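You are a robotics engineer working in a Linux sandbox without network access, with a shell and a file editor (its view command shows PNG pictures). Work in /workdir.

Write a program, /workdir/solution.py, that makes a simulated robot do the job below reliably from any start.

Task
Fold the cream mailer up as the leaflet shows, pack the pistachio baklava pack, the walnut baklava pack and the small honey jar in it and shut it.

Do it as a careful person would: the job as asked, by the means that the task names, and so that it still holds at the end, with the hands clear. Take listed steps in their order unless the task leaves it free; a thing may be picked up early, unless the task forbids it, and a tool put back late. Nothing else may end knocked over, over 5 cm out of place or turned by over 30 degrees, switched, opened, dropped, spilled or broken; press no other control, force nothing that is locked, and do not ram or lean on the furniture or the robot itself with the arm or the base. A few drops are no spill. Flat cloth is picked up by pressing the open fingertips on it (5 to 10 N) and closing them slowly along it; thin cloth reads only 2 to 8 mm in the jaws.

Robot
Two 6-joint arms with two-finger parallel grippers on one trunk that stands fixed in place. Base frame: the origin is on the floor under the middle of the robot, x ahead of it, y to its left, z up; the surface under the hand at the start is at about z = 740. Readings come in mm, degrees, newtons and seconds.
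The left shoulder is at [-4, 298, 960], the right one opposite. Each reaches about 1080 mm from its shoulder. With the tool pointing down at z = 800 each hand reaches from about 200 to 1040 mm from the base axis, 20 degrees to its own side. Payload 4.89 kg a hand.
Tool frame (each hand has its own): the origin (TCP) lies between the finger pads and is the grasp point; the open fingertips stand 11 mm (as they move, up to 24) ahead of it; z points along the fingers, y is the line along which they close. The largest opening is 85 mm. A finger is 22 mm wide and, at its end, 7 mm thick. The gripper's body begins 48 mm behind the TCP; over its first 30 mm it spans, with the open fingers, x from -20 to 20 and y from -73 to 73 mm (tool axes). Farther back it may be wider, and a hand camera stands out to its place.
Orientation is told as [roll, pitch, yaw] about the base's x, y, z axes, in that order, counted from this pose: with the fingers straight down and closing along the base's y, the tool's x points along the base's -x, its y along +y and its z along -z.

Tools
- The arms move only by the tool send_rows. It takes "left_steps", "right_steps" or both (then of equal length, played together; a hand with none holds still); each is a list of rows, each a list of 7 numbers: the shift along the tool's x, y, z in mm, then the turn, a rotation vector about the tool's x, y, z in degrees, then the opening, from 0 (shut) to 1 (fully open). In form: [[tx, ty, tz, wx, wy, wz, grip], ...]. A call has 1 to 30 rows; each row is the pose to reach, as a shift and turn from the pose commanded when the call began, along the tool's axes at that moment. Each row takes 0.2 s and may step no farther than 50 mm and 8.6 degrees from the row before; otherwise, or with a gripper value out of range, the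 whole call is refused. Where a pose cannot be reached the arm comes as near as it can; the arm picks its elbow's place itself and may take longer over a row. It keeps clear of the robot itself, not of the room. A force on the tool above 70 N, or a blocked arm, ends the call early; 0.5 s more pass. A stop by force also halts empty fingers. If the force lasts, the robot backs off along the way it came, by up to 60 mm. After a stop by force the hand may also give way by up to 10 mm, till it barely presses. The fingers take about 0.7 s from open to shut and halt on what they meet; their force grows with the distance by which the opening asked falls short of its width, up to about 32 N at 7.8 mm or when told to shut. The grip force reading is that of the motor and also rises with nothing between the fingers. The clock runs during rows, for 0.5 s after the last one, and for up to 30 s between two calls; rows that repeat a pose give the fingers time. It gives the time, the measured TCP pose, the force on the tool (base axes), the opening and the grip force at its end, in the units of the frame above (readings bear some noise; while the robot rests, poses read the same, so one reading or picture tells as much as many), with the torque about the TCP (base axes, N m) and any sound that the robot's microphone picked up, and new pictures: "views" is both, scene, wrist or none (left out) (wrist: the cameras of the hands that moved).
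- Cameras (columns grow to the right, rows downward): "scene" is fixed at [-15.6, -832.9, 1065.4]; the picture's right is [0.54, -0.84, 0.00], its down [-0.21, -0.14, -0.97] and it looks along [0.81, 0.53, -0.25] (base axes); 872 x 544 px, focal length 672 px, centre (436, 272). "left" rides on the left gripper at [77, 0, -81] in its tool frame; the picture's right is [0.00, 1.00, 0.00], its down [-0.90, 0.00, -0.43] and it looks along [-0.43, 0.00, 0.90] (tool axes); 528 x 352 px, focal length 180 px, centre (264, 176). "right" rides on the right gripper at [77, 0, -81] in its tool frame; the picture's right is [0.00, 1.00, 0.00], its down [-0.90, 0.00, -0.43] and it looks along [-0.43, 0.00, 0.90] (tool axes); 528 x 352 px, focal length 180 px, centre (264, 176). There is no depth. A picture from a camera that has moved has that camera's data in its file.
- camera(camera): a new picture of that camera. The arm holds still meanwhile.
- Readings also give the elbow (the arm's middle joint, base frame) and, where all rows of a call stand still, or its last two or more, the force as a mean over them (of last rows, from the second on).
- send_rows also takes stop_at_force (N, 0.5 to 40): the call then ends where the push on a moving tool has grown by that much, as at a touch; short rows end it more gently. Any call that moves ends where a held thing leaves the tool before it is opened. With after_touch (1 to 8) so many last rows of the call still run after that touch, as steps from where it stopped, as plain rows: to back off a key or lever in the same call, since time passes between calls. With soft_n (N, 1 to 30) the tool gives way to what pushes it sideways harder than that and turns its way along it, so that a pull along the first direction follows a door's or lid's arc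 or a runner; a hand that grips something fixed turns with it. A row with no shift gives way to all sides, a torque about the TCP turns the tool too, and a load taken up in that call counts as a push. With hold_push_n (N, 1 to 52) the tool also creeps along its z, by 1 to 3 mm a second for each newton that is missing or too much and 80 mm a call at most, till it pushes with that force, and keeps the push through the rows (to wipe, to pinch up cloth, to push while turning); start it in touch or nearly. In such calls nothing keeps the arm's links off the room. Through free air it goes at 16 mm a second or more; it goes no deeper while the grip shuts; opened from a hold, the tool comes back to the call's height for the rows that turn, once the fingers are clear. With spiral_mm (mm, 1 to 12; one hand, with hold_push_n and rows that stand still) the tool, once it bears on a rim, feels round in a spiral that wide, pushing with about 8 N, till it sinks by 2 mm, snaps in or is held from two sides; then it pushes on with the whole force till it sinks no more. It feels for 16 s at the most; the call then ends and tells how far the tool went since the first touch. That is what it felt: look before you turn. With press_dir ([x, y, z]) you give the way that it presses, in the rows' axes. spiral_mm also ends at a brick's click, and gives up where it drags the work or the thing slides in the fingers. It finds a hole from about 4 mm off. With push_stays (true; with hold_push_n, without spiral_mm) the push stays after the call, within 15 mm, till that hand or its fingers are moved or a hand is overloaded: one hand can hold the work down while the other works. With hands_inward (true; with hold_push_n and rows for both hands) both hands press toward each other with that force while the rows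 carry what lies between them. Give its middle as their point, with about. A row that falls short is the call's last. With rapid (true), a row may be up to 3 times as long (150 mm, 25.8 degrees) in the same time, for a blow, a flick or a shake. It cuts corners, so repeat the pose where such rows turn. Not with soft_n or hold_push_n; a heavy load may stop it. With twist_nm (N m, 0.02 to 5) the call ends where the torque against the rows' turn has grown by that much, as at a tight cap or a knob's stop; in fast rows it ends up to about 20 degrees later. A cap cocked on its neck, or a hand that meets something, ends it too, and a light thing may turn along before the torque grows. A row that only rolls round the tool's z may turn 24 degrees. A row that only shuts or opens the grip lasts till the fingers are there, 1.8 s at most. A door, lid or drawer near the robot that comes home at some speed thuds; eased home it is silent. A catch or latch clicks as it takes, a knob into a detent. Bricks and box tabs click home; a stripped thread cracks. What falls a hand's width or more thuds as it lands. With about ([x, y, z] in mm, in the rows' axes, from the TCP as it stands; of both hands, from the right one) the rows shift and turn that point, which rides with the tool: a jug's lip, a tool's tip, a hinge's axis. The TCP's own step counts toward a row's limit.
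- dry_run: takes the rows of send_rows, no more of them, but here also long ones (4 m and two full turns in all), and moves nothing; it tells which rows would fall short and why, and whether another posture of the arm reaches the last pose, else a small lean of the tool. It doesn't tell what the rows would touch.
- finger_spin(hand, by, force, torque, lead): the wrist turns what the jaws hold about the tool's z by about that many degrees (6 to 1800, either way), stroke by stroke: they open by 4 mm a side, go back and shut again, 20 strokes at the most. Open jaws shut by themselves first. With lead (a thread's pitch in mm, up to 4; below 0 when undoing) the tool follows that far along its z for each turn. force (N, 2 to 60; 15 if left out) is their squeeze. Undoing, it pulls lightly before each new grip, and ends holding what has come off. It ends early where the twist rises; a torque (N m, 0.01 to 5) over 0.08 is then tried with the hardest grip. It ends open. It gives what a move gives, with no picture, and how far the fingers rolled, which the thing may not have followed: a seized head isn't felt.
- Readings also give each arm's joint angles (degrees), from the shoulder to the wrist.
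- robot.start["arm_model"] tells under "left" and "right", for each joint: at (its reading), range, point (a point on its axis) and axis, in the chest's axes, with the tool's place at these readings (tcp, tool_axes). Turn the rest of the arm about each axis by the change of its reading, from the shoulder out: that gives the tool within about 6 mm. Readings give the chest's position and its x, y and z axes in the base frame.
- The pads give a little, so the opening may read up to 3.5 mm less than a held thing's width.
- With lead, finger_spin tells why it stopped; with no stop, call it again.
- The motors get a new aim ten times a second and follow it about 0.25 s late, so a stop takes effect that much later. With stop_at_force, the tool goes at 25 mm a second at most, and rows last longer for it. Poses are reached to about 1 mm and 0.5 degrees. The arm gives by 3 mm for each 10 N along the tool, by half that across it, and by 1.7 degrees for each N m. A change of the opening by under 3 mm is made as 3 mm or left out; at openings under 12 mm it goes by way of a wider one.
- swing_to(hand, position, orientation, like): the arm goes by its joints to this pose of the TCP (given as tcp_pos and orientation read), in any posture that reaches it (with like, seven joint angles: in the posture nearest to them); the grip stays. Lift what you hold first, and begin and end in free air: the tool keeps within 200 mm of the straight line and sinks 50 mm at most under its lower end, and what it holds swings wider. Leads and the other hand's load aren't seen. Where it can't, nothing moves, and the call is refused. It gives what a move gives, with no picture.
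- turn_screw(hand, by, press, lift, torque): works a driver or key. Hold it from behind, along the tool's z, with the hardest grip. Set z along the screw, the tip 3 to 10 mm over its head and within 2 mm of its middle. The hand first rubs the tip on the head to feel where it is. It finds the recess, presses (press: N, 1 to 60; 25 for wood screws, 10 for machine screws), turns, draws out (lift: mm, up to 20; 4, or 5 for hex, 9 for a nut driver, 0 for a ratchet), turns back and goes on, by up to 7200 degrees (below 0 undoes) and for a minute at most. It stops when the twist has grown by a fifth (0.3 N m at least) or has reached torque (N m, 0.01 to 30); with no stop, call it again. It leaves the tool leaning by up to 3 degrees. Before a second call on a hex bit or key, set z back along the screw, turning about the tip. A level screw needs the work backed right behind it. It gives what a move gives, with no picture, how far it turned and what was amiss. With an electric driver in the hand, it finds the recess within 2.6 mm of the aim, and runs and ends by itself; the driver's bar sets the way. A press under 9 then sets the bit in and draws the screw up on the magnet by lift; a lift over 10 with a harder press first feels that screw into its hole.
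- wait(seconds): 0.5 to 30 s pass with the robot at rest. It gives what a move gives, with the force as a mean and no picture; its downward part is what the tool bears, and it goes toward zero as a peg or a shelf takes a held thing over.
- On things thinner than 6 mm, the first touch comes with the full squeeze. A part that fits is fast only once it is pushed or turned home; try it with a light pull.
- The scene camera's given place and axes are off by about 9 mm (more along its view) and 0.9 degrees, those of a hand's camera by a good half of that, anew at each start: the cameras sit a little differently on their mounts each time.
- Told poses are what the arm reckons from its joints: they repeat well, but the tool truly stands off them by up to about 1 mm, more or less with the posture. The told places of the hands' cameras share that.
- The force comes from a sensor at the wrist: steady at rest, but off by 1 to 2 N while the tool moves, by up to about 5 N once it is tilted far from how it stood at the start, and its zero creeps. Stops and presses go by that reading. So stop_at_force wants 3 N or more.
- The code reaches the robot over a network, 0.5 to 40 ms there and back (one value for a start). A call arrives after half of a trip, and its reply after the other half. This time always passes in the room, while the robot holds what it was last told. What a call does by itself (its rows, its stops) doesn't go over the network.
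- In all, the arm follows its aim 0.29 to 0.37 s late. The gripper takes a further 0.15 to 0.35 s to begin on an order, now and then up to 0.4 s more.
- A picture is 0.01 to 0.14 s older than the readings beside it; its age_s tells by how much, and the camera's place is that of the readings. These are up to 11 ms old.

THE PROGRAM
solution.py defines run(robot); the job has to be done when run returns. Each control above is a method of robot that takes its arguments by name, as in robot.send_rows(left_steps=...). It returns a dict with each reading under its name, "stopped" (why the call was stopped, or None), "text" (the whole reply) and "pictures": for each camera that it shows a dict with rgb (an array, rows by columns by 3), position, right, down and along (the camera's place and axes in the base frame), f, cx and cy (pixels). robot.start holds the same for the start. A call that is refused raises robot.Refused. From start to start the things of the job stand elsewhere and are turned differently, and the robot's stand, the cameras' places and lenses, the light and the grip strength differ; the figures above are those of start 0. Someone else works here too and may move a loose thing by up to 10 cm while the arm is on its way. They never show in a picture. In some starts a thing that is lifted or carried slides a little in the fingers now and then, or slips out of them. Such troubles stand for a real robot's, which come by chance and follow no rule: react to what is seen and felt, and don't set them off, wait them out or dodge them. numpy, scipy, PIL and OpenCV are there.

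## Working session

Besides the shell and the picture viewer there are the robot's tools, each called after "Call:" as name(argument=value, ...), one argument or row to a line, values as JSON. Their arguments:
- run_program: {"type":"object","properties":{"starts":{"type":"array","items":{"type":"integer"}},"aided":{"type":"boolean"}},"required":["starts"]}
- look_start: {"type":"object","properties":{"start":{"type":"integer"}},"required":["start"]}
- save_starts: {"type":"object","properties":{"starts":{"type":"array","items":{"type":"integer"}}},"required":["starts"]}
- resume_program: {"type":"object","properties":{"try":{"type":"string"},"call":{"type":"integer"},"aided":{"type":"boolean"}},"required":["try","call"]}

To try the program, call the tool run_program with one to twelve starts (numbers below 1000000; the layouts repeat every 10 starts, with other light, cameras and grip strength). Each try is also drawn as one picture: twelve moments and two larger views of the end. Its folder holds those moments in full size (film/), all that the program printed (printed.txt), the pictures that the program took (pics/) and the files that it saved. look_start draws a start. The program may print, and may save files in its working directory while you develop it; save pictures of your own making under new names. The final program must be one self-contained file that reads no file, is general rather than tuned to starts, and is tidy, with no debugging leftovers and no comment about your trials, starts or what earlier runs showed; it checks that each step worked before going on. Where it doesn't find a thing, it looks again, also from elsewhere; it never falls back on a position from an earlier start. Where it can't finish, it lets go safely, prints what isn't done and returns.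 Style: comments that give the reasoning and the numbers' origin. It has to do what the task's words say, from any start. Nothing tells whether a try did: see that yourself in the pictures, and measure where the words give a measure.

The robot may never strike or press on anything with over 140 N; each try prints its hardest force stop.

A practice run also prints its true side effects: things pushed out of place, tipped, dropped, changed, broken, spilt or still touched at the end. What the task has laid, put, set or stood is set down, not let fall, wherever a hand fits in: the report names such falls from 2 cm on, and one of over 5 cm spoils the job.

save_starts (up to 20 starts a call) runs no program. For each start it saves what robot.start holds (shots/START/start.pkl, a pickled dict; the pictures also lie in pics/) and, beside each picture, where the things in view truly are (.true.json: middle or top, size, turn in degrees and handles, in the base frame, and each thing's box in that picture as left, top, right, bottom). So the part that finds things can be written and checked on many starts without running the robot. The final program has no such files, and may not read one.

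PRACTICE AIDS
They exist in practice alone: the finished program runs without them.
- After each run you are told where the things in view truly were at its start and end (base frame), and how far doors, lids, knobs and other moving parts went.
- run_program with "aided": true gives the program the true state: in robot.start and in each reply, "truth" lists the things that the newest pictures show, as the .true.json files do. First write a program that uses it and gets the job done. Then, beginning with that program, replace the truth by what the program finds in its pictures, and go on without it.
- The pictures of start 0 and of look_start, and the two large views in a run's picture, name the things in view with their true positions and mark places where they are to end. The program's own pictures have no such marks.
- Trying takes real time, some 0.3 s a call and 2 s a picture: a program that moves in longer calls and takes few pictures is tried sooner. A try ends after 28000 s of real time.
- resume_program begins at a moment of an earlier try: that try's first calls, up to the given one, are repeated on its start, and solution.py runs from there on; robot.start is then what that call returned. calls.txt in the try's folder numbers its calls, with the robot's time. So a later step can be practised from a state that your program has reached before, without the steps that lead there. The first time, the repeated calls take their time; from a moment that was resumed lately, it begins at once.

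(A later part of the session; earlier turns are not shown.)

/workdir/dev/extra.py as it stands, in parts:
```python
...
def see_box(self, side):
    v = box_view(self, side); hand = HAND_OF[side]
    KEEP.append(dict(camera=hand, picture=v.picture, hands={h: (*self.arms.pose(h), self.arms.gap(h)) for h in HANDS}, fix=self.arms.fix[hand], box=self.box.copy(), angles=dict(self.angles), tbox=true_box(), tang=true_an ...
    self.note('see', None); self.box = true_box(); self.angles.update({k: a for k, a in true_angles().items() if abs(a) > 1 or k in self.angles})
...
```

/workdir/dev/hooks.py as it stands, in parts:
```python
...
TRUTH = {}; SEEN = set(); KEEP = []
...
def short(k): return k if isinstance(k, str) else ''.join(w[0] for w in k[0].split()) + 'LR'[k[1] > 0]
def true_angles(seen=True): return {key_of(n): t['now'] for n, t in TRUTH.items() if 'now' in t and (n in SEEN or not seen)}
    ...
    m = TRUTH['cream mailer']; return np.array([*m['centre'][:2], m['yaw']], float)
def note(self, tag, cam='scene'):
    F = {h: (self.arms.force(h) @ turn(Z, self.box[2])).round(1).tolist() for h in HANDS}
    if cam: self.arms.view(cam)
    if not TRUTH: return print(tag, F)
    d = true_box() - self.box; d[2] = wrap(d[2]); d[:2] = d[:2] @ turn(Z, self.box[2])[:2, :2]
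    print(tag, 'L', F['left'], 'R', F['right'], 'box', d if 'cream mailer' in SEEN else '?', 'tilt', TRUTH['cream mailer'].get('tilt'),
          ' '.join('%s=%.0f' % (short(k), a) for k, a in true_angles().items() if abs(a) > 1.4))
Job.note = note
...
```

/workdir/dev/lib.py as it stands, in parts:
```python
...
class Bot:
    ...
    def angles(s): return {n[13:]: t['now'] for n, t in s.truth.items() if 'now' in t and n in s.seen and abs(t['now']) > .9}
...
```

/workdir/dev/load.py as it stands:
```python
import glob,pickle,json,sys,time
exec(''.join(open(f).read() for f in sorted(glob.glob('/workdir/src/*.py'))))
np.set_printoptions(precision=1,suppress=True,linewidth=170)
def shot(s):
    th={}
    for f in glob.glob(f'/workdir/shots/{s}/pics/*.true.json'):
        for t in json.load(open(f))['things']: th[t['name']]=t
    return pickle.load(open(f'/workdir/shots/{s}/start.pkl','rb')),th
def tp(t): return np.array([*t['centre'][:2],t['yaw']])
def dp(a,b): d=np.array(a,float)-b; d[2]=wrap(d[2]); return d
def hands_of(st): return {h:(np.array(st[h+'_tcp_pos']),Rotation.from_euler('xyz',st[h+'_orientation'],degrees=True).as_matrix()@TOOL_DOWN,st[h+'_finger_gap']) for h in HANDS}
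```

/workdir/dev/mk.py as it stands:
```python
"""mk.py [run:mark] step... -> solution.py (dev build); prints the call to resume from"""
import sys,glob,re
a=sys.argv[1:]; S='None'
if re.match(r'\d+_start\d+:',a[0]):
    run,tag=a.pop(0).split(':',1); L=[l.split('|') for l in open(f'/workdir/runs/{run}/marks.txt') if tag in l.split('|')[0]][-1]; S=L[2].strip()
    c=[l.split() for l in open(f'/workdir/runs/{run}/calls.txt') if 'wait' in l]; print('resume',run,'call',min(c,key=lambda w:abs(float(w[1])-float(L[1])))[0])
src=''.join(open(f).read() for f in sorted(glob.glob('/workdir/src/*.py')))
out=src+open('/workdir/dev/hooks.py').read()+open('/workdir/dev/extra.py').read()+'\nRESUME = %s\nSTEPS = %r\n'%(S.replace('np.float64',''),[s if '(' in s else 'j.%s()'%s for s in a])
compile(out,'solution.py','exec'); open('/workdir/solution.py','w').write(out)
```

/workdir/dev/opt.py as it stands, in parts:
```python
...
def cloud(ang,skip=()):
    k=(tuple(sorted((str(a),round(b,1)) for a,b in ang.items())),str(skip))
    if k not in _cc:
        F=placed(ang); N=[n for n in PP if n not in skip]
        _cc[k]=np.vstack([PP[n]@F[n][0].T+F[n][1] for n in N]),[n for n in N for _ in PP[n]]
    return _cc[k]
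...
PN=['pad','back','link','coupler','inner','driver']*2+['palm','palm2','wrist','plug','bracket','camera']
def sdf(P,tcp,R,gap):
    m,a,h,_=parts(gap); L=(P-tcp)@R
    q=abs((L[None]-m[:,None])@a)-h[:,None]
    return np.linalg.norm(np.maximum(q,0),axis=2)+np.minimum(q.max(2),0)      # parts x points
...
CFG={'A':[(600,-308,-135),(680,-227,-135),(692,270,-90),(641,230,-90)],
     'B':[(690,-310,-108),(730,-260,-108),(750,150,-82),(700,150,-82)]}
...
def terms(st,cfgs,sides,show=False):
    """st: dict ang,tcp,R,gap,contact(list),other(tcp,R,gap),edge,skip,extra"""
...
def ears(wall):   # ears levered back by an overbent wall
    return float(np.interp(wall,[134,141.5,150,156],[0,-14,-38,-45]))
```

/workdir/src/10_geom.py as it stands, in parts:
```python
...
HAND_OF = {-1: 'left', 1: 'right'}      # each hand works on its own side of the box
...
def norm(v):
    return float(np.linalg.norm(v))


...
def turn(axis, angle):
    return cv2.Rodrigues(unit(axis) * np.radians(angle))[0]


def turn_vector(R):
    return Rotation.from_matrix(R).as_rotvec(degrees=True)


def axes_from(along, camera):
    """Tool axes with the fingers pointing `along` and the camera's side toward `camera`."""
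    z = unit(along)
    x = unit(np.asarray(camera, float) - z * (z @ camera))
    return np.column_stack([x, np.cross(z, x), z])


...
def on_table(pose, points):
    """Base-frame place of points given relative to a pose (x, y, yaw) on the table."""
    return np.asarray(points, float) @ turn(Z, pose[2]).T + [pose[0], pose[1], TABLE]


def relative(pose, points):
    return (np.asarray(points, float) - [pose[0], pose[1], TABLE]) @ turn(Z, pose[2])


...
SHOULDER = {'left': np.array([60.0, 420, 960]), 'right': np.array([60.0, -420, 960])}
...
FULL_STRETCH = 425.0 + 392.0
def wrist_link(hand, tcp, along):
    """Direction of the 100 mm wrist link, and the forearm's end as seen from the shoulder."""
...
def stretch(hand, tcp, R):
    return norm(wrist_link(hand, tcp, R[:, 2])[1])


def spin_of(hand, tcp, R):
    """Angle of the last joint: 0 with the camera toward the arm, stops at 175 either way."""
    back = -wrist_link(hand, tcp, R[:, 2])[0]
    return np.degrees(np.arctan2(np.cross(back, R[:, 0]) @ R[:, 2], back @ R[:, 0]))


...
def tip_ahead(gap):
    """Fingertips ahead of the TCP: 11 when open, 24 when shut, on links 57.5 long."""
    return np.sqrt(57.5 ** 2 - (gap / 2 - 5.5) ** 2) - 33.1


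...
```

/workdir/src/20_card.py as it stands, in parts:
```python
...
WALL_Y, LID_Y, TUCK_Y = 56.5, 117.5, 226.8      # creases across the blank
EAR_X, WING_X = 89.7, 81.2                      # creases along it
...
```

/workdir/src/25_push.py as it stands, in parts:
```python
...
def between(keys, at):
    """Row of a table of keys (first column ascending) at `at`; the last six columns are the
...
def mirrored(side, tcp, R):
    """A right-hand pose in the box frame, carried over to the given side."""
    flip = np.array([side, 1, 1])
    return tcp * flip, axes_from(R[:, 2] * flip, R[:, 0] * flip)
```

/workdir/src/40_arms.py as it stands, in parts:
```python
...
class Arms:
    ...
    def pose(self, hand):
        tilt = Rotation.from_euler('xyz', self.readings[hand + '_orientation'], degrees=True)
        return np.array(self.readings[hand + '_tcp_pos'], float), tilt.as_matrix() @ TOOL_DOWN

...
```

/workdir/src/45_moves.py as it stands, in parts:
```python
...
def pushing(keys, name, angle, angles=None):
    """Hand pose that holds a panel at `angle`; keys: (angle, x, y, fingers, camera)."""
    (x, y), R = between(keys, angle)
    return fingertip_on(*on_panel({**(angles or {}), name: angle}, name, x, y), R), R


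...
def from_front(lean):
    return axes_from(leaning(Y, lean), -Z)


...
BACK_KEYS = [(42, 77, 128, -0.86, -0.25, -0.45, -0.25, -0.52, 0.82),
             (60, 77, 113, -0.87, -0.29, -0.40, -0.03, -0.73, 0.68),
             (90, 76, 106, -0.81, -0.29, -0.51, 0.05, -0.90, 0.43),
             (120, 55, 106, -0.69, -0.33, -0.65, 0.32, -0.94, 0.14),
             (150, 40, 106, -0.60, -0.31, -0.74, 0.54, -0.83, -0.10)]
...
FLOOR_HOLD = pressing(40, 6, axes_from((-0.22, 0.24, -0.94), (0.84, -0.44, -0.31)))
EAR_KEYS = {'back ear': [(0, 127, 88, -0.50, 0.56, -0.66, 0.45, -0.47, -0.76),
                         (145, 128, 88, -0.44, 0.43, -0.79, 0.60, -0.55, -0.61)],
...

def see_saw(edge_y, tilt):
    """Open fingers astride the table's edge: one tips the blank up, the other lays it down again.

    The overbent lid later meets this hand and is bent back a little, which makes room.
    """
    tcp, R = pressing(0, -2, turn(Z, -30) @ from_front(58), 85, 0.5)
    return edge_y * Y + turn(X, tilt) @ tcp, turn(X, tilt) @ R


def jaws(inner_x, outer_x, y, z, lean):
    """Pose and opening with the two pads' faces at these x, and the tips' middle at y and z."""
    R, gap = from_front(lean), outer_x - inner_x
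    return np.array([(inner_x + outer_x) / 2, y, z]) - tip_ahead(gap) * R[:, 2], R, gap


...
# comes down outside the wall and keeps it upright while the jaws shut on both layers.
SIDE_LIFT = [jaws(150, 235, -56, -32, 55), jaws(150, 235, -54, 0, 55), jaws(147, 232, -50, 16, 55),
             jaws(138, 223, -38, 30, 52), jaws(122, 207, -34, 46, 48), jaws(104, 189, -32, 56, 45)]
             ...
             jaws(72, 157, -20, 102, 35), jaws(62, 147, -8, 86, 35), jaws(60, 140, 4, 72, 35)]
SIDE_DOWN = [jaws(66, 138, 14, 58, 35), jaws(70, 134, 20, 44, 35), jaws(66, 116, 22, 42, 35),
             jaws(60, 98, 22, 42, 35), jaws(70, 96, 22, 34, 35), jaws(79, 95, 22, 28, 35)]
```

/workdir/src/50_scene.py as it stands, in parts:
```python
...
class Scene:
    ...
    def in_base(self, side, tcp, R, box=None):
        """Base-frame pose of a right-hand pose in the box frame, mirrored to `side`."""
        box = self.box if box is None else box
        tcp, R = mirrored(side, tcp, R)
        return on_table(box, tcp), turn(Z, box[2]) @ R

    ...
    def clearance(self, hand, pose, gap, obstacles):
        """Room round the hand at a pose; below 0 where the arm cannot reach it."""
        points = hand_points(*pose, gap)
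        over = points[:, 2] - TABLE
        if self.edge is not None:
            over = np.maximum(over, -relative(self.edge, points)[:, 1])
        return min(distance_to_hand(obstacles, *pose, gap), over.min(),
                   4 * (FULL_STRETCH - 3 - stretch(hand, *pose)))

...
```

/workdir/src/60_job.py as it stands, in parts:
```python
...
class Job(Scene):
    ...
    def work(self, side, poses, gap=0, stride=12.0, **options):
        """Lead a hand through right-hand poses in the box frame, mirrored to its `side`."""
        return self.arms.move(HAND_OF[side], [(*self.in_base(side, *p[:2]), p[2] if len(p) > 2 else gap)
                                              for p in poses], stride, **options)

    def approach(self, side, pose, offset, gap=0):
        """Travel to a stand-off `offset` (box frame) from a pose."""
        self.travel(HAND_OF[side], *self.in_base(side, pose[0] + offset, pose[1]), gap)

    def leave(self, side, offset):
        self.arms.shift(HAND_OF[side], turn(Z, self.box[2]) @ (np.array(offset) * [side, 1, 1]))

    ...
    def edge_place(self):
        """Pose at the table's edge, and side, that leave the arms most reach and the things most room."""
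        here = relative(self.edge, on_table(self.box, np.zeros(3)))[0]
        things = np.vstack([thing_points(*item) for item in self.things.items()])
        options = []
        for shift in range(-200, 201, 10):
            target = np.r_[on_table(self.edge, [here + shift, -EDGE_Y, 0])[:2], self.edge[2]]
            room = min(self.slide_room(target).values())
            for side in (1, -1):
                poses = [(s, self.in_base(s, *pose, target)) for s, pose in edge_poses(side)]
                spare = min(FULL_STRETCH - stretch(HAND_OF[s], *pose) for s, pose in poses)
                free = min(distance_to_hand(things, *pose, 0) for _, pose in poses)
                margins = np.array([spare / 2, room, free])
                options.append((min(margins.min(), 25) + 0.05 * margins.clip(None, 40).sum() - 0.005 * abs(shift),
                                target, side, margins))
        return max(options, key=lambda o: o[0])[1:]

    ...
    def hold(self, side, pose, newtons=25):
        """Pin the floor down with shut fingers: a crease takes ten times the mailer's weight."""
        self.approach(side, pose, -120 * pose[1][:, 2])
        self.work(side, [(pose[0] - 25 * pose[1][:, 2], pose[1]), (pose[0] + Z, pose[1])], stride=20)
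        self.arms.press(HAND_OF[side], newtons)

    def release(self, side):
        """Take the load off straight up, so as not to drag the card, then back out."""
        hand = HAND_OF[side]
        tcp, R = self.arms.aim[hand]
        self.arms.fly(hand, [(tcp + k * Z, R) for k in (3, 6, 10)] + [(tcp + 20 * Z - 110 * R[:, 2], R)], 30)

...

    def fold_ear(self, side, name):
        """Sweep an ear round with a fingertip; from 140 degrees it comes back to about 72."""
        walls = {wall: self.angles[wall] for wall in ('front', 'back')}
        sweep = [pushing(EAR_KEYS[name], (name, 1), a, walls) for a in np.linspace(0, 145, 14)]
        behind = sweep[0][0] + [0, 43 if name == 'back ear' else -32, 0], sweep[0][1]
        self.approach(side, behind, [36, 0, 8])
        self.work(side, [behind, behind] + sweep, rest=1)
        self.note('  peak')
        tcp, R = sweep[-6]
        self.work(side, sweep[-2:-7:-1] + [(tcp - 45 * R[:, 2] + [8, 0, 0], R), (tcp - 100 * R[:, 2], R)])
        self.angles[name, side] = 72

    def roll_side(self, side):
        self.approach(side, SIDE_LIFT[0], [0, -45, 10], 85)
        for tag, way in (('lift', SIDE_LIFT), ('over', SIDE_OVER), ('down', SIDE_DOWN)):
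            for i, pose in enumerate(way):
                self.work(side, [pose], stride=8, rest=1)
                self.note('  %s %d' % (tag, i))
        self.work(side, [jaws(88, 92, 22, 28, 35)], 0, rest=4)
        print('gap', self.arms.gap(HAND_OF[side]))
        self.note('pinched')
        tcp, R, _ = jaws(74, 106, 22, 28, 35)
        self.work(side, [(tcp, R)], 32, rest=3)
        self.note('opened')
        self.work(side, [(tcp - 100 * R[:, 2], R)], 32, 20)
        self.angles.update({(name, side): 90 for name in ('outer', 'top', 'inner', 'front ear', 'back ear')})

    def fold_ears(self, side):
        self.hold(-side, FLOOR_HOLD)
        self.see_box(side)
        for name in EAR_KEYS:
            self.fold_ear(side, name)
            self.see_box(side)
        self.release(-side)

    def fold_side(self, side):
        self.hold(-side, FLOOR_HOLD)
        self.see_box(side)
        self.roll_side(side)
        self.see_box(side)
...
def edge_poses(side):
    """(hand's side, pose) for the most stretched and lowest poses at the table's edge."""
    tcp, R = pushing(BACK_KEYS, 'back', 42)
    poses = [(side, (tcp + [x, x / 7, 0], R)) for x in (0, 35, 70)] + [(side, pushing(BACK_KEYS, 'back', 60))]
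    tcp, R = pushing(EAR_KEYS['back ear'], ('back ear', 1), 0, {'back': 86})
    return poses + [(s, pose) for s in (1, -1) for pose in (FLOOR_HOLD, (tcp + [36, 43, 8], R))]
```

View /workdir/view/a.png

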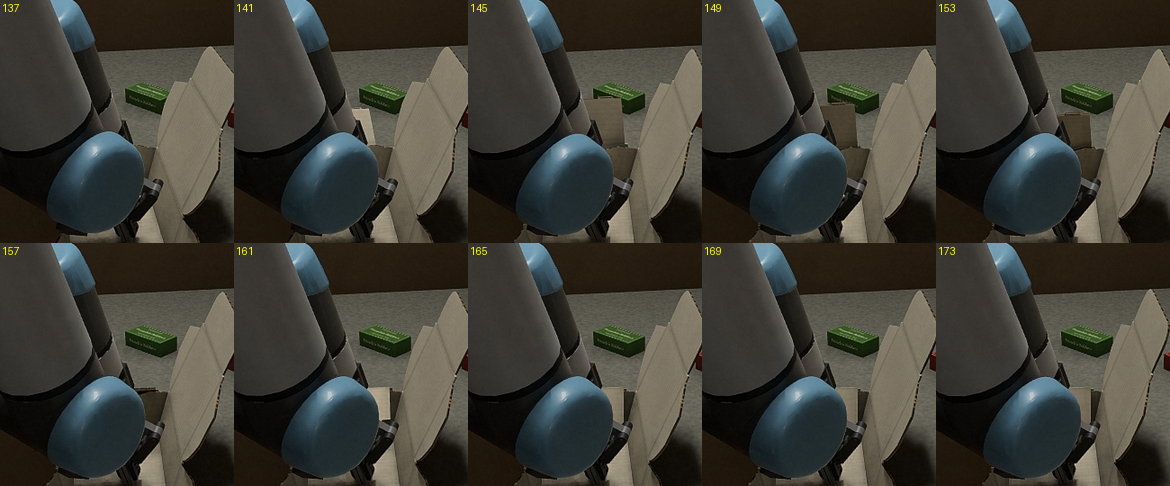

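```bash
cd /workdir
cat > dev/o6.py <<'EOF'
exec(open('/workdir/dev/opt.py').read())
name=sys.argv[1]+' ear'; N=(name,1); sg=1 if name=='back ear' else -1
B={'back':86,'front':90,'lid':-8,('wing',1):8,('back ear',1):-24 if sg>0 else 90,('back ear',-1):90,('front ear',1):-26,('front ear',-1):90}
H=(*mirrored(-1,*FLOOR_HOLD),0)
def tip(K,a):
    (r,z),R=between(K,a); c=np.array([EAR_X+r*np.cos(np.radians(a)),sg*(WALL_Y-r*np.sin(np.radians(a))),z]); return c-24*R[:,2],R
def step(K,a):
    if a<=K[0][0]:
        p,R=tip(K,K[0][0]); p=p-R[:,2]*(K[0][0]-a)*25
        return dict(ang=B,tcp=p,R=R,other=H,edge=-30,want=7,low=8)
    p,R=tip(K,a)
    return dict(ang=B,skip=(N,),tcp=p,R=R,other=H,edge=-30,want=7,low=8)
def ear_angle(p,R):
    for a in range(178,-60,-1):
        P,n=cloud({**B,N:a}); P=P[[k==N for k in n]]; d=sdf(P,p,R,0)
        if d.min()<1.5: return a+1,PN[d.min(1).argmin()],(P[d.min(0).argmin()]-[EAR_X,sg*WALL_Y,0]).round()
K=eval(sys.argv[2]); a0=K[0][0]
for a in [a0-2,a0-1,a0,-35,-15,10,35,60,90,120,148]: print('%4d'%a,terms(step(K,a),CFG['A'],(1,-1),True),ear_angle(*tip(K,a)) if a>a0 else '')
EOF
python3 dev/o6.py back "[(-50,76,26,-0.5,0.53,-0.68,0.3,-0.6,-0.7),(-25,58,21,-0.55,0.48,-0.68,0.3,-0.7,-0.7),(30,49,18,-0.48,0.37,-0.79,0.3,-0.8,-0.6),(90,42,14,-0.3,0.28,-0.91,0.5,-0.8,-0.4),(148,42,15,-0.35,0.33,-0.88,0.4,-0.8,-0.4)]"
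python3 dev/o6.py front "[(-58,46,22,-0.12,0.15,-0.98,0,-1,0),(0,42,16,-0.15,0.15,-0.98,0,-1,0),(90,42,14,-0.28,0.08,-0.96,0,-1,0),(148,42,14,-0.36,-0.06,-0.93,0,-1,0)]"
```

```text
 -52 pad/('back ear', 1) 24(7) | table pad 51 things 65 | other 160 | reach 195..783 spin -15..51 sing 46 low 241 
 -51 back/('back ear', 1) 8(7) | table pad 34 things 48 | other 147 | reach 220..793 spin -13..49 sing 46 low 152 
 -50 back/('back ear', 1) 8(7) | table pad 17 things 31 | other 139 | reach 245..803 spin -12..47 sing 47 low 135 
 -35 coupler/('wing', 1) 23(7) | table pad 14 things 28 | other 143 | reach 225..792 spin -12..49 sing 45 low 133 (-17, 'back', array([50., 18., 26.]))
 -15 pad/('outer', 1) 11(7) | table pad 11 things 54 | other 144 | reach 207..779 spin -11..50 sing 46 low 207 (8, 'back', array([52., -5., 27.]))
  10 pad/('outer', 1) 8(7) | table pad 10 things 57 | other 138 | reach 196..763 spin -9..49 sing 50 low 220 (31, 'back', array([ 45., -25.,  25.]))
  35 pad/('outer', 1) 7(7) | table pad 10 things 67 | other 123 | reach 200..751 spin -5..49 sing 54 low 231 (53, 'back', array([ 32., -40.,  26.]))
  60 pad/('outer', 1) 7(7) | table pad 9 things 99 | other 103 | reach 221..740 spin -3..50 sing 60 low 244 (79, 'back', array([  9., -41.,  28.]))
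  90 pad/('outer', 1) 6(7) | table pad 9 things 99 | other 74 | reach 262..740 spin -2..50 sing 67 low 256 (105, 'pad', array([-11., -42.,  20.]))
 120 pad/floor 7(7) | table pad 9 things 99 | other 57 | reach 275..737 spin 2..46 sing 66 low 252 (136, 'pad', array([-31., -30.,  19.]))
 148 pad/floor 6(7) | table pad 9 things 99 | other 38 | reach 290..744 spin 5..42 sing 64 low 248 (164, 'pad', array([-34.,  -9.,  18.]))
 -60 pad/('front ear', 1) 25(7) | table pad 95 things 99 | other 112 | reach 241..661 spin 10..52 sing 80 low 300 
 -59 pad/('front ear', 1) 12(7) | table pad 75 things 99 | other 101 | reach 237..661 spin 10..52 sing 80 low 300 
 -58 pad/('front ear', 1) 10(7) | table pad 59 things 99 | other 88 | reach 236..661 spin 10..52 sing 80 low 300 
 -35 pad/('outer', 1) 21(7) | table pad 46 things 99 | other 94 | reach 229..677 spin 10..49 sing 79 low 300 (-18, 'back', array([ 49., -17.,  27.]))
 -15 pad/('outer', 1) 15(7) | table pad 32 things 99 | other 97 | reach 229..693 spin 11..47 sing 79 low 277 (1, 'pad', array([36., -0., 24.]))
  10 pad/('outer', 1) 10(7) | table pad 18 things 99 | other 97 | reach 237..714 spin 11..45 sing 78 low 275 (28, 'back', array([32., 16., 24.]))
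  35 pad/('outer', 1) 10(7) | table pad 15 things 99 | other 92 | reach 249..736 spin 11..43 sing 76 low 273 (55, 'back', array([21., 29., 24.]))
  60 pad/('outer', 1) 9(7) | table pad 12 things 99 | other 78 | reach 264..753 spin 10..42 sing 75 low 271 (80, 'back', array([ 8., 43., 25.]))
  90 pad/('back ear', 1) 7(7) | table pad 11 things 99 | other 60 | reach 279..763 spin 10..42 sing 73 low 243 (112, 'link', array([-10.,  25.,  59.]))
 120 inner/('back ear', 1) 8(7) | table pad 11 things 99 | other 44 | reach 296..776 spin 10..42 sing 71 low 243 (142, 'inner', array([-21.,  17.,  59.]))
 148 inner/front 5(7) | table pad 10 things 99 | other 37 | reach 301..780 spin 11..42 sing 69 low 241 (171, 'inner', array([-32.,   6.,  56.]))
```

```bash
cd /workdir; python3 - <<'EOF'
import re
p='src/45_moves.py'; s=open(p).read()
a=s.index("EAR_KEYS = "); b=s.index("def see_saw")
s=s[:a]+'''WALL_KEYS = {'back': BACK_KEYS, 'front': [(a, 55, -103, -0.2, 0.25, -0.95, 0, -1, 0) for a in (0, 1)]}

# The fingertips circle an ear's crease: (angle, radius, height, fingers, camera). They stay low,
# as a push high up tips the wall until the ear digs into the floor. The ear leads by 17 degrees.
EAR_KEYS = {'back ear': [(-50, 76, 26, -0.50, 0.53, -0.68, 0.3, -0.6, -0.7),
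                         (-25, 58, 21, -0.55, 0.48, -0.68, 0.3, -0.7, -0.7),
                         (30, 49, 18, -0.48, 0.37, -0.79, 0.3, -0.8, -0.6),
                         (90, 42, 14, -0.30, 0.28, -0.91, 0.5, -0.8, -0.4),
                         (148, 42, 15, -0.35, 0.33, -0.88, 0.4, -0.8, -0.4)],
            'front ear': [(-62, 46, 22, -0.12, 0.15, -0.98, 0, -1, 0),
                          (0, 42, 16, -0.15, 0.15, -0.98, 0, -1, 0),
                          (90, 42, 14, -0.28, 0.08, -0.96, 0, -1, 0),
                          (148, 42, 14, -0.36, -0.06, -0.93, 0, -1, 0)]}


def round_ear(name, angle):
    (radius, height), R = between(EAR_KEYS[name], angle)
    tips = ([EAR_X, WALL_Y, height] + turn(Z, -angle) @ X * radius) * [1, 1 if name == 'back ear' else -1, 1]
    return tips - tip_ahead(0) * R[:, 2], R


'''+s[b:]
a=s.index("SIDE_LIFT = "); b=s.index("SIDE_DOWN = ")
s=s[:a]+'''SIDE_LIFT = [jaws(150, 235, -50, -32, 55), jaws(150, 235, -50, -8, 55), jaws(149, 234, -50, 6, 55),
             jaws(142, 227, -50, 21, 55), jaws(131, 216, -49, 32, 53), jaws(118, 203, -47, 40, 50),
             jaws(108, 193, -45, 45, 48)]
SIDE_OVER = [jaws(108, 193, -41, 75, 43), jaws(106, 191, -35, 105, 38), jaws(90, 175, -30, 110, 35),
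             jaws(72, 157, -22, 100, 35), jaws(62, 147, -10, 86, 35), jaws(60, 140, 2, 72, 35)]
'''+s[b:]
open(p,'w').write(s)
p='src/60_job.py'; s=open(p).read()
a=s.index("    def fold_ear(self"); b=s.index("    def roll_side")
s=s[:a]+'''    def fold_ear(self, side, name):
        """Sweep an ear round with a fingertip; from 165 degrees it comes back to about 92."""
        entry = round_ear(name, EAR_KEYS[name][0][0])
        self.approach(side, entry, -55 * entry[1][:, 2])
        self.work(side, [round_ear(name, a) for a in np.linspace(EAR_KEYS[name][0][0], 148, 19)], rest=2)
        self.note('  peak')
        tcp, R = round_ear(name, 58)
        self.work(side, [round_ear(name, a) for a in np.linspace(138, 58, 7)] + [(tcp - 100 * R[:, 2], R)], stride=20)
        self.angles[name, side] = 90

    def right_wall(self, name):
        """A crease stays wherever it is left within some 15 degrees, so a push sets a wall upright."""
        way = [pushing(WALL_KEYS[name], name, a) for a in (58, 70, 80, 88, 95)]
        away = [90, 30, 60] if name == 'back' else [0, -15, 50]
        self.approach(self.side, way[0], away)
        self.work(self.side, way, rest=2)
        self.note('  nudge')
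        self.work(self.side, way[-2::-1])
        self.leave(self.side, away)
        self.note('  after')

'''+s[b:]
s=s.replace("""            self.see_box(side)
        self.release(-side)

    def fold_side(self, side):
        self.hold(-side, FLOOR_HOLD)
        self.see_box(side)
        self.roll_side(side)
        self.see_box(side)
        self.release(-side)
""","""            self.see_box(side)
""")
s=s.replace("self.hold(-side, FLOOR_HOLD)","self.hold(-side, FLOOR_HOLD, 32)")
s=s.replace("""    tcp, R = pushing(EAR_KEYS['back ear'], ('back ear', 1), 0, {'back': 86})
""","").replace("(tcp + [36, 43, 8], R))]","round_ear('back ear', -50))]")
open(p,'w').write(s)
p='src/50_scene.py'; s=open(p).read()
s=s.replace("4 * (FULL_STRETCH - 3 - stretch(hand, *pose)))","4 * spare_reach(hand, *pose))")
open(p,'w').write(s)
p='src/10_geom.py'; s=open(p).read()
s=s.replace("def spin_of(",'''def spare_reach(hand, tcp, R):
    """How far the arm is from fully stretched, or from folded so far that it meets the trunk."""
    length = stretch(hand, tcp, R)
    return min(FULL_STRETCH - 3 - length, length - 160)


def spin_of(''')
open(p,'w').write(s)
EOF
sed -i 's/spare = min(FULL_STRETCH - stretch(HAND_OF\[s\], \*pose) for s, pose in poses)/spare = min(spare_reach(HAND_OF[s], *pose) for s, pose in poses)/' src/60_job.py
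python3 dev/mk.py 019_start8:raise_front_wall "j.fold_ears(-1)" "j.release(1)" "j.fold_ears(1)" "j.right_wall('back'); j.right_wall('front'); j.see_box(1)"
```

```text
resume 019_start8 call 77
```

Call:
resume_program(
  try="019_start8",
  call=77,
  aided=true,
)

```text
start 8: the program ran to its end; ended at 257 s after 53 calls; force stops 0; side effects: gift box is still touched; picture: runs/024_start8/film.png
truly, at the start (base frame, mm): cream mailer middle [699.0, -322.0, 741.0], turned -126.0 degrees; pistachio baklava pack middle [934.0, -87.0, 754.0], turned -95.0 degrees; cream mailer inside top [702.0, -324.0, 743.0], turned -126.0 degrees; walnut baklava pack middle [978.0, -278.0, 754.0], turned -11.0 degrees; small honey jar middle [618.0, -639.0, 756.0], turned -164.0 degrees; cream mailer right front ear middle [562.0, -365.0, 741.0], turned to -0.0 degrees (shut 90.0, open 0.0); cream mailer right inner wall middle [587.0, -477.0, 741.0], turned to 0.0 degrees (shut 90.0, open 0.0); cream mailer right wall top middle [607.0, -450.0, 741.0], turned to 0.0 degrees (shut 90.0, open 0.0); cream mailer right outer wall middle [626.0, -422.0, 741.0], turned to -0.0 degrees (shut 90.0, open 0.0); cream mailer left front ear middle [697.0, -178.0, 741.0], turned to -0.0 degrees (shut 90.0, open 0.0); cream mailer front wall middle [629.0, -271.0, 741.0], turned to 0.0 degrees (shut 90.0, open 0.0); cream mailer right back ear middle [701.0, -465.0, 741.0], turned to 0.0 degrees (shut 90.0, open 0.0); cream mailer left wall top middle [791.0, -194.0, 741.0], turned to 0.0 degrees (shut 90.0, open 0.0); cream mailer left inner wall middle [811.0, -167.0, 741.0], turned to 0.0 degrees (shut 90.0, open 0.0); cream mailer left outer wall middle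 [772.0, -221.0, 741.0], turned to -0.0 degrees (shut 90.0, open 0.0)
truly, at the end (base frame, mm): cream mailer middle [606.0, -300.0, 741.0], turned -137.0 degrees; pistachio baklava pack middle [934.0, -87.0, 754.0], turned -95.0 degrees; cream mailer inside top [609.0, -303.0, 743.0], turned -137.0 degrees; walnut baklava pack middle [978.0, -278.0, 754.0], turned -11.0 degrees; small honey jar middle [618.0, -639.0, 756.0], turned -164.0 degrees; cream mailer left back ear middle [696.0, -261.0, 772.0], turned to 83.7 degrees (shut 90.0, open 0.0); cream mailer back wall middle [645.0, -343.0, 772.0], turned to 87.7 degrees (shut 90.0, open 0.0); cream mailer left front ear middle [652.0, -215.0, 770.0], turned to 86.5 degrees (shut 90.0, open 0.0); cream mailer front wall middle [568.0, -259.0, 772.0], turned to 90.9 degrees (shut 90.0, open 0.0); cream mailer left outer wall middle [697.0, -216.0, 741.0], turned to 0.0 degrees (shut 90.0, open 0.0); cream mailer lid middle [654.0, -352.0, 856.0], turned to -9.9 degrees (shut 90.0, open 0.0); cream mailer left wall top middle [722.0, -193.0, 742.0], turned to 0.0 degrees (shut 90.0, open 0.0); cream mailer left lid wing middle [730.0, -281.0, 857.0], turned to 0.0 degrees (shut 90.0, open 0.0); cream mailer right back ear middle [560.0, -387.0, 772.0], turned to 83.5 degrees (shut 90.0, open 0.0); cream mailer right front ear middle [517.0, -340.0, 770.0], turned to 85.6 degrees (shut 90.0, open 0.0); cream mailer left inner wall middle [746.0, -170.0, 742.0], turned to 0.0 degrees (shut 90.0, open 0.0)
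truly, parts that move: cream mailer right front ear turns from 90 (shut) to 0 (open) degrees: -0 at the start, -25.7 to 163.9 on the way, 85.6 at the end; cream mailer right inner wall turns from 90 (shut) to 0 (open) degrees: 0 at the start, -0.1 to 0 on the way, -0.1 at the end; cream mailer right wall top turns from 90 (shut) to 0 (open) degrees: 0 at the start, 0 to 0.1 on the way, 0.1 at the end; cream mailer right outer wall turns from 90 (shut) to 0 (open) degrees: -0 at the start, -0 to 0.1 on the way, 0.1 at the end; cream mailer left front ear turns from 90 (shut) to 0 (open) degrees: -0 at the start, -25.7 to 165.1 on the way, 86.5 at the end; cream mailer front wall turns from 90 (shut) to 0 (open) degrees: 0 at the start, 0 to 92.4 on the way, 90.9 at the end; cream mailer right back ear turns from 90 (shut) to 0 (open) degrees: 0 at the start, -21 to 159.5 on the way, 83.5 at the end; cream mailer left wall top turns from 90 (shut) to 0 (open) degrees: 0 at the start, -0.1 to 0.1 on the way, 0 at the end
see L [-0.8, -1.6, -0.7] R [5.0, -3.7, 33.0] box [ 1.5 -1.4  0. ] tilt 0 wR=8 lid=-10 feR=-26 front=90 beR=-21 back=86 beL=-21
  peak L [-1.1, -1.7, -0.5] R [2.2, -2.8, 30.4] box [-0.7  0.7  0. ] tilt 0 lid=-10 feR=-26 front=90 beR=-21 back=79 feL=-26 beL=161
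see L [-0.7, -1.1, -0.9] R [2.2, -2.8, 32.9] box [-0.7  0.7  0. ] tilt 0 wR=8 lid=-10 feR=-26 front=90 beR=-21 back=79 beL=84
  peak L [-0.8, -0.2, -0.1] R [1.7, -3.1, 32.9] box [0. 0. 0.] tilt 0 lid=-10 feR=-26 front=83 beR=-21 back=79 feL=165 beL=84
see L [-0.9, -0.8, -1.1] R [1.8, -3.1, 32.5] box [0. 0. 0.] tilt 0 wR=8 lid=-10 feR=-26 front=83 beR=-21 back=79 feL=87 beL=84
see L [1.2, -10.8, 32.1] R [0.6, -0.1, -1.3] box [0. 0. 0.] tilt 0 lid=-10 front=83 beR=-21 back=79 feL=87 beL=84
  peak L [1.1, -6.9, 31.8] R [0.5, -0.9, -1.2] box [0.7 0.7 0. ] tilt 0 wR=8 lid=-10 feR=-26 front=83 beR=160 back=78 feL=87 beL=84
see L [1.1, -6.0, 31.4] R [1.2, -0.3, -1.3] box [0.7 0.7 0. ] tilt 0 lid=-10 front=83 beR=84 back=78 feL=87 beL=84
  peak L [1.1, -5.6, 31.3] R [0.7, 0.9, -0.7] box [0. 0. 0.] tilt 0 lid=-10 feR=164 front=84 beR=84 back=78 feL=86 beL=84
see L [1.2, -4.8, 31.2] R [1.0, -0.1, -1.6] box [0. 0. 0.] tilt 0 lid=-10 feR=86 front=84 beR=84 back=78 feL=86 beL=84
  nudge L [0.8, -4.3, 30.8] R [-0.1, 1.7, -1.8] box [0. 0. 0.] tilt 0 wR=8 lid=-10 feR=86 front=84 beR=84 back=92 feL=86 beL=84
  after L [1.1, -4.3, 31.3] R [0.5, 0.1, -1.8] box [-0.7  0.7  0. ] tilt 0 wR=8 lid=-10 feR=86 front=84 beR=84 back=88 feL=86 beL=84
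  nudge L [-0.1, -3.2, 30.7] R [1.2, -4.8, -1.5] box [-0.7  0.7  0. ] tilt 0 lid=-10 feR=86 front=92 beR=84 back=88 feL=86 beL=84
  after L [-0.4, -3.2, 30.6] R [0.2, -0.2, -1.9] box [-0.7  0.7  0. ] tilt 0 lid=-10 feR=86 front=91 beR=84 back=88 feL=86 beL=84
see L [-0.1, -3.2, 30.5] R [0.8, -0.2, -1.9] box [-0.7  0.7  0. ] tilt 0 lid=-10 feR=86 front=91 beR=84 back=88 feL=86 beL=84
```

```bash
cd /workdir; python3 - <<'EOF'
p='dev/hooks.py'; s=open(p).read()
s=s.replace("' '.join('%s=%.0f' % (short(k), a) for k, a in true_angles().items() if abs(a) > 1.4))","changed())")
s=s.replace("def note(self","""LAST = {}
def changed():
    c = {k: a for k, a in true_angles().items() if abs(a - LAST.get(k, 0)) > 0.9}; LAST.update(c)
    return ' '.join('%s=%.0f' % (short(k), a) for k, a in c.items())
def note(self""")
s=s.replace("print(tag, 'L', F['left'], 'R', F['right'], 'box', d if 'cream mailer' in SEEN else '?', 'tilt', TRUTH['cream mailer'].get('tilt'),\n          changed())","print(tag, 'L', *F['left'], 'R', *F['right'], '|', d.round() + 0 if 'cream mailer' in SEEN else '?', TRUTH['cream mailer'].get('tilt') or '', changed())")
open(p,'w').write(s)
EOF
grep -n "print(tag" dev/hooks.py; python3 dev/mk.py 024_start8:right_wall "j.roll_side(1); j.see_box(1)"
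```

```text
31:    if not TRUTH: return print(tag, F)
33:    print(tag, 'L', *F['left'], 'R', *F['right'], '|', d.round() + 0 if 'cream mailer' in SEEN else '?', TRUTH['cream mailer'].get('tilt') or '', changed())
resume 024_start8 call 130
```

Call:
resume_program(
  try="024_start8",
  call=130,
  aided=true,
)

```text
start 8: the program ran to its end; ended at 261 s after 2 calls; force stops 0; side effects: gift box is still touched; picture: runs/025_start8/film.png
truly, at the start (base frame, mm): cream mailer middle [699.0, -322.0, 741.0], turned -126.0 degrees; pistachio baklava pack middle [934.0, -87.0, 754.0], turned -95.0 degrees; cream mailer inside top [702.0, -324.0, 743.0], turned -126.0 degrees; walnut baklava pack middle [978.0, -278.0, 754.0], turned -11.0 degrees; small honey jar middle [618.0, -639.0, 756.0], turned -164.0 degrees; cream mailer right front ear middle [562.0, -365.0, 741.0], turned to -0.0 degrees (shut 90.0, open 0.0); cream mailer right inner wall middle [587.0, -477.0, 741.0], turned to 0.0 degrees (shut 90.0, open 0.0); cream mailer right wall top middle [607.0, -450.0, 741.0], turned to 0.0 degrees (shut 90.0, open 0.0); cream mailer right outer wall middle [626.0, -422.0, 741.0], turned to -0.0 degrees (shut 90.0, open 0.0); cream mailer left front ear middle [697.0, -178.0, 741.0], turned to -0.0 degrees (shut 90.0, open 0.0); cream mailer front wall middle [629.0, -271.0, 741.0], turned to 0.0 degrees (shut 90.0, open 0.0); cream mailer right back ear middle [701.0, -465.0, 741.0], turned to 0.0 degrees (shut 90.0, open 0.0); cream mailer left wall top middle [791.0, -194.0, 741.0], turned to 0.0 degrees (shut 90.0, open 0.0); cream mailer left inner wall middle [811.0, -167.0, 741.0], turned to 0.0 degrees (shut 90.0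, open 0.0); cream mailer left outer wall middle [772.0, -221.0, 741.0], turned to -0.0 degrees (shut 90.0, open 0.0)
truly, at the end (base frame, mm): cream mailer middle [606.0, -300.0, 741.0], turned -137.0 degrees; pistachio baklava pack middle [934.0, -87.0, 754.0], turned -95.0 degrees; cream mailer inside top [609.0, -303.0, 743.0], turned -137.0 degrees; walnut baklava pack middle [978.0, -278.0, 754.0], turned -11.0 degrees; small honey jar middle [618.0, -639.0, 756.0], turned -164.0 degrees; cream mailer left back ear middle [696.0, -261.0, 772.0], turned to 83.7 degrees (shut 90.0, open 0.0); cream mailer back wall middle [645.0, -343.0, 772.0], turned to 87.7 degrees (shut 90.0, open 0.0); cream mailer left front ear middle [652.0, -215.0, 770.0], turned to 86.5 degrees (shut 90.0, open 0.0); cream mailer front wall middle [568.0, -259.0, 772.0], turned to 90.9 degrees (shut 90.0, open 0.0); cream mailer left outer wall middle [697.0, -216.0, 741.0], turned to 0.0 degrees (shut 90.0, open 0.0); cream mailer right inner wall middle [466.0, -430.0, 742.0], turned to -0.1 degrees (shut 90.0, open 0.0); cream mailer right wall top middle [490.0, -408.0, 742.0], turned to 0.0 degrees (shut 90.0, open 0.0); cream mailer lid middle [654.0, -352.0, 856.0], turned to -9.9 degrees (shut 90.0, open 0.0); cream mailer left wall top middle [722.0, -193.0, 742.0], turned to 0.0 degrees (shut 90.0, open 0.0); cream mailer right front ear middle [517.0, -340.0, 770.0], turned to 85.6 degrees (shut 90.0, open 0.0); cream mailer left lid wing middle [731.0, -281.0, 857.0], turned to 0.0 degrees (shut 90.0, open 0.0)
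truly, parts that move: cream mailer right front ear turns from 90 (shut) to 0 (open) degrees: -0 at the start, -25.7 to 163.9 on the way, 85.6 at the end; cream mailer right inner wall turns from 90 (shut) to 0 (open) degrees: 0 at the start, -0.1 to 0 on the way, -0.1 at the end; cream mailer right wall top turns from 90 (shut) to 0 (open) degrees: 0 at the start, 0 to 0.1 on the way, 0 at the end; cream mailer right outer wall turns from 90 (shut) to 0 (open) degrees: -0 at the start, -0 to 0.1 on the way, 0.1 at the end; cream mailer left front ear turns from 90 (shut) to 0 (open) degrees: -0 at the start, -25.7 to 165.1 on the way, 86.5 at the end; cream mailer front wall turns from 90 (shut) to 0 (open) degrees: 0 at the start, 0 to 92.4 on the way, 90.9 at the end; cream mailer right back ear turns from 90 (shut) to 0 (open) degrees: 0 at the start, -21 to 159.5 on the way, 83.5 at the end; cream mailer left wall top turns from 90 (shut) to 0 (open) degrees: 0 at the start, -0.1 to 0.1 on the way, 0 at the end
TROUBLE j.roll_side(1); j.see_box(1) the right hand does not get where it should
```

```bash
cd /workdir; cat >> dev/extra.py <<'EOF'
def dry(j, side, pose, tag=''):
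    a = j.arms; h = HAND_OF[side]; p0, R0 = a.pose(h); q, Q = j.in_base(side, *pose[:2])
    t = a.robot.dry_run(**{h + '_steps': [np.r_[R0.T @ (q - p0), turn_vector(R0.T @ Q), 0].tolist()]})['text']
    print(tag, round(stretch(h, q, Q)), 'ok' if 'every row' in t else t.split('(row 1:')[-1][:150])
def probe(j):
    print(j.arms.readings['right_joint angles'], relative(j.box, j.arms.pose('right')[0]))
    for lean in (55, 45):
        for yaw in (0, 15, 30):
            R = turn(Z, yaw) @ from_front(lean)
            for tip in ([192, -95, -22], [192, -50, -32], [160, -47, 40]): dry(j, 1, (tip - 11 * R[:, 2], R), '%d %d %s' % (lean, yaw, tip))
EOF
python3 dev/mk.py 024_start8:right_wall "probe(j)"
```

```text
resume 024_start8 call 130
```

Call:
resume_program(
  try="024_start8",
  call=130,
  aided=true,
)

```text
start 8: the program ran to its end; ended at 259 s after 19 calls; force stops 0; side effects: gift box is still touched; picture: runs/026_start8/film.png
truly, at the start (base frame, mm): cream mailer middle [699.0, -322.0, 741.0], turned -126.0 degrees; pistachio baklava pack middle [934.0, -87.0, 754.0], turned -95.0 degrees; cream mailer inside top [702.0, -324.0, 743.0], turned -126.0 degrees; walnut baklava pack middle [978.0, -278.0, 754.0], turned -11.0 degrees; small honey jar middle [618.0, -639.0, 756.0], turned -164.0 degrees; cream mailer right front ear middle [562.0, -365.0, 741.0], turned to -0.0 degrees (shut 90.0, open 0.0); cream mailer right inner wall middle [587.0, -477.0, 741.0], turned to 0.0 degrees (shut 90.0, open 0.0); cream mailer right wall top middle [607.0, -450.0, 741.0], turned to 0.0 degrees (shut 90.0, open 0.0); cream mailer right outer wall middle [626.0, -422.0, 741.0], turned to -0.0 degrees (shut 90.0, open 0.0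); cream mailer left front ear middle [697.0, -178.0, 741.0], turned to -0.0 degrees (shut 90.0, open 0.0); cream mailer front wall middle [629.0, -271.0, 741.0], turned to 0.0 degrees (shut 90.0, open 0.0); cream mailer right back ear middle [701.0, -465.0, 741.0], turned to 0.0 degrees (shut 90.0, open 0.0); cream mailer left wall top middle [791.0, -194.0, 741.0], turned to 0.0 degrees (shut 90.0, open 0.0); cream mailer left inner wall middle [811.0, -167.0, 741.0], turned to 0.0 degrees (shut 90.0, open 0.0); cream mailer left outer wall middle [772.0, -221.0, 741.0], turned to -0.0 degrees (shut 90.0, open 0.0)
truly, at the end (base frame, mm): cream mailer middle [606.0, -300.0, 741.0], turned -137.0 degrees; pistachio baklava pack middle [934.0, -87.0, 754.0], turned -95.0 degrees; cream mailer inside top [609.0, -303.0, 743.0], turned -137.0 degrees; walnut baklava pack middle [978.0, -278.0, 754.0], turned -11.0 degrees; small honey jar middle [618.0, -639.0, 756.0], turned -164.0 degrees; cream mailer left back ear middle [696.0, -261.0, 772.0], turned to 83.7 degrees (shut 90.0, open 0.0); cream mailer back wall middle [645.0, -343.0, 772.0], turned to 87.7 degrees (shut 90.0, open 0.0); cream mailer left front ear middle [652.0, -215.0, 770.0], turned to 86.5 degrees (shut 90.0, open 0.0); cream mailer front wall middle [568.0, -259.0, 772.0], turned to 90.9 degrees (shut 90.0, open 0.0); cream mailer left outer wall middle [697.0, -216.0, 741.0], turned to 0.0 degrees (shut 90.0, open 0.0); cream mailer lid middle [654.0, -352.0, 856.0], turned to -9.9 degrees (shut 90.0, open 0.0); cream mailer left wall top middle [722.0, -193.0, 742.0], turned to 0.0 degrees (shut 90.0, open 0.0); cream mailer left lid wing middle [730.0, -281.0, 857.0], turned to 0.0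 degrees (shut 90.0, open 0.0); cream mailer right back ear middle [560.0, -387.0, 772.0], turned to 83.5 degrees (shut 90.0, open 0.0); cream mailer right front ear middle [517.0, -340.0, 770.0], turned to 85.6 degrees (shut 90.0, open 0.0); cream mailer left inner wall middle [746.0, -170.0, 742.0], turned to 0.0 degrees (shut 90.0, open 0.0)
truly, parts that move: cream mailer right front ear turns from 90 (shut) to 0 (open) degrees: -0 at the start, -0 to 85.6 on the way, 85.6 at the end; cream mailer right inner wall turns from 90 (shut) to 0 (open) degrees: 0 at the start, 0 to 0 on the way, 0 at the end; cream mailer right wall top turns from 90 (shut) to 0 (open) degrees: 0 at the start, 0 to 0 on the way, 0 at the end; cream mailer right outer wall turns from 90 (shut) to 0 (open) degrees: -0 at the start, -0 to -0 on the way, -0 at the end; cream mailer left front ear turns from 90 (shut) to 0 (open) degrees: -0 at the start, -0 to 86.5 on the way, 86.5 at the end; cream mailer front wall turns from 90 (shut) to 0 (open) degrees: 0 at the start, 0 to 90.9 on the way, 90.9 at the end; cream mailer right back ear turns from 90 (shut) to 0 (open) degrees: 0 at the start, 0 to 83.5 on the way, 83.5 at the end; cream mailer left wall top turns from 90 (shut) to 0 (open) degrees: 0 at the start, 0 to 0 on the way, 0 at the end
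[-3.7, -11.2, 0.0, 150.7, 174.5, 90.1, -0.1] [115.  -91.2 198.1]
55 0 [192, -95, -22] 225  the arm would meet the robot's body; short by 45.0 mm and 9.0 degrees; no clear posture reaches the last pose from here; it does with the tool turned
55 0 [192, -50, -32] 245  the arm would meet the robot's body; short by 36.0 mm and 7.0 degrees; no clear posture reaches the last pose from here; it does with the tool turned
55 0 [160, -47, 40] 231 ok
55 15 [192, -95, -22] 210  the arm would meet the robot's body; short by 157.0 mm and 24.0 degrees; no clear posture reaches the last pose from here; it does with the tool turn
55 15 [192, -50, -32] 227  the arm would meet the robot's body; short by 105.0 mm and 15.0 degrees; another posture of the arm reaches the last pose)
55 15 [160, -47, 40] 201 ok
55 30 [192, -95, -22] 192  the arm would meet the robot's body; short by 175.0 mm and 18.0 degrees; another posture of the arm reaches the last pose)
55 30 [192, -50, -32] 206  the arm would meet the robot's body; short by 179.0 mm and 17.0 degrees; no clear posture reaches the last pose from here; it does with the tool turn
55 30 [160, -47, 40] 170  the arm would meet the robot's body; short by 95.0 mm and 14.0 degrees; another posture of the arm reaches the last pose)
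45 0 [192, -95, -22] 198  the arm would meet the robot's body; short by 4.0 mm and 1.0 degrees; no clear posture reaches the last pose from here; it does with the tool turned 
45 0 [192, -50, -32] 217 ok
45 0 [160, -47, 40] 217 ok
45 15 [192, -95, -22] 177  the arm would meet the robot's body; short by 142.0 mm and 19.0 degrees; no clear posture reaches the last pose from here; it does with the tool turn
45 15 [192, -50, -32] 195  the arm would meet the robot's body; short by 79.0 mm and 10.0 degrees; no clear posture reaches the last pose from here; it does with the tool turne
45 15 [160, -47, 40] 184 ok
45 30 [192, -95, -22] 156  the arm would meet the robot's body; short by 164.0 mm and 12.0 degrees; another posture of the arm reaches the last pose)
45 30 [192, -50, -32] 174  the arm would meet the robot's body; short by 164.0 mm and 11.0 degrees; no clear posture reaches the last pose from here; it does with the tool turn
45 30 [160, -47, 40] 153  the arm would meet the robot's body; short by 48.0 mm and 5.0 degrees; no clear posture reaches the last pose from here; it does with the tool turned
```

```bash
cd /workdir; cat > dev/t10.py <<'EOF'
exec(open('/workdir/dev/load.py').read())
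def show(box,p,R,tag):
    p,R=on_table(box,p),turn(Z,box[2])@R; S=SHOULDER['right']; w=p-242*R[:,2]; link,f=wrist_link('right',p,R[:,2]); w2=w-100*link; f=f+S
    print(tag,'w',w.round(),round(norm((w-S)[:2])),'w2',w2.round(),round(norm((w2-S)[:2])),'f',f.round(),round(norm((f-S)[:2])))
box=np.array([606,-300,-137.])
res=iter([45,36,0,157,105,0,175,179,95,4,0,0,142,79,0,164,164,48])
for lean in (55,45):
  for yaw in (0,15,30):
    R=turn(Z,yaw)@from_front(lean)
    for tip in ([192,-95,-22],[192,-50,-32],[160,-47,40]): show(box,tip-11*R[:,2],R,'%3d'%next(res))
box=np.array([601,-297,-132.]); R=axes_from((-0.31,0.20,-0.93),(-0.05,-0.98,-0.20)); p,R=pushing([(a,130,-84,*R[:,2],*R[:,0]) for a in (0,1)],('front ear',1),0,{'front':85})
for o,r in zip(([36,-32,8],[20,-32,8],[0,-32,8],[36,-32,60],[36,-32,120],[80,-80,120],[80,-80,220]),(54,50,0,0,0,105,0)): show(box,p+o,R,'%3d'%r)
EOF
python3 dev/t10.py | sort -n
```

```text
  0 w [ 253. -378. 1234.] 198 w2 [ 170. -329. 1207.] 143 f [ 102. -445. 1207.] 49
  0 w [ 281. -265.  925.] 270 w2 [ 215. -271.  850.] 215 f [ 228. -404.  850.] 168
  0 w [ 305. -280.  959.] 282 w2 [ 228. -282.  895.] 218 f [ 232. -416.  895.] 172
  0 w [ 309. -264.  887.] 294 w2 [ 225. -271.  834.] 222 f [ 236. -404.  834.] 177
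  0 w [ 316. -223.  925.] 323 w2 [ 236. -242.  867.] 251 f [ 267. -372.  867.] 212
  0 w [ 318. -377. 1074.] 262 w2 [ 230. -343. 1043.] 186 f [ 181. -467. 1043.] 130
  0 w [ 318. -377. 1134.] 262 w2 [ 230. -343. 1103.] 186 f [ 181. -467. 1103.] 130
  0 w [ 335. -244.  959.] 326 w2 [ 249. -257.  910.] 250 f [ 268. -389.  910.] 211
  0 w [ 342. -351. 1022.] 291 w2 [ 251. -328.  989.] 212 f [ 219. -459.  989.] 164
  4 w [ 279. -231.  897.] 289 w2 [ 192. -251.  852.] 214 f [ 222. -382.  852.] 167
 36 w [ 290. -243.  853.] 290 w2 [ 212. -257.  792.] 223 f [ 236. -389.  792.] 179
 45 w [ 259. -210.  863.] 290 w2 [ 178. -238.  813.] 217 f [ 221. -365.  813.] 170
 48 w [ 286. -322.  959.] 246 w2 [ 216. -311.  888.] 190 f [ 193. -443.  888.] 135
 50 w [ 329. -365. 1022.] 275 w2 [ 239. -336.  990.] 197 f [ 198. -464.  990.] 145
 54 w [ 318. -377. 1022.] 262 w2 [ 230. -343.  991.] 186 f [ 181. -467.  991.] 130
 79 w [ 280. -300.  887.] 251 w2 [ 205. -295.  821.] 191 f [ 196. -429.  821.] 137
 95 w [ 259. -314.  925.] 225 w2 [ 202. -306.  844.] 182 f [ 182. -438.  844.] 123
105 w [ 253. -378. 1134.] 198 w2 [ 170. -329. 1107.] 143 f [ 102. -445. 1107.] 49
105 w [ 256. -285.  853.] 238 w2 [ 192. -285.  776.] 189 f [ 193. -419.  776.] 133
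142 w [ 249. -267.  897.] 243 w2 [ 171. -274.  835.] 183 f [ 184. -408.  835.] 125
157 w [ 225. -252.  863.] 236 w2 [ 157. -265.  791.] 183 f [ 183. -396.  791.] 125
164 w [ 230. -309.  897.] 203 w2 [ 159. -299.  827.] 157 f [ 140. -432.  827.] 81
164 w [ 260. -342.  887.] 215 w2 [ 193. -321.  816.] 166 f [ 153. -449.  816.] 97
175 w [ 203. -301.  863.] 186 w2 [ 145. -295.  782.] 152 f [ 130. -428.  782.] 71
179 w [ 233. -334.  853.] 194 w2 [ 179. -317.  771.] 157 f [ 139. -445.  771.] 82
```

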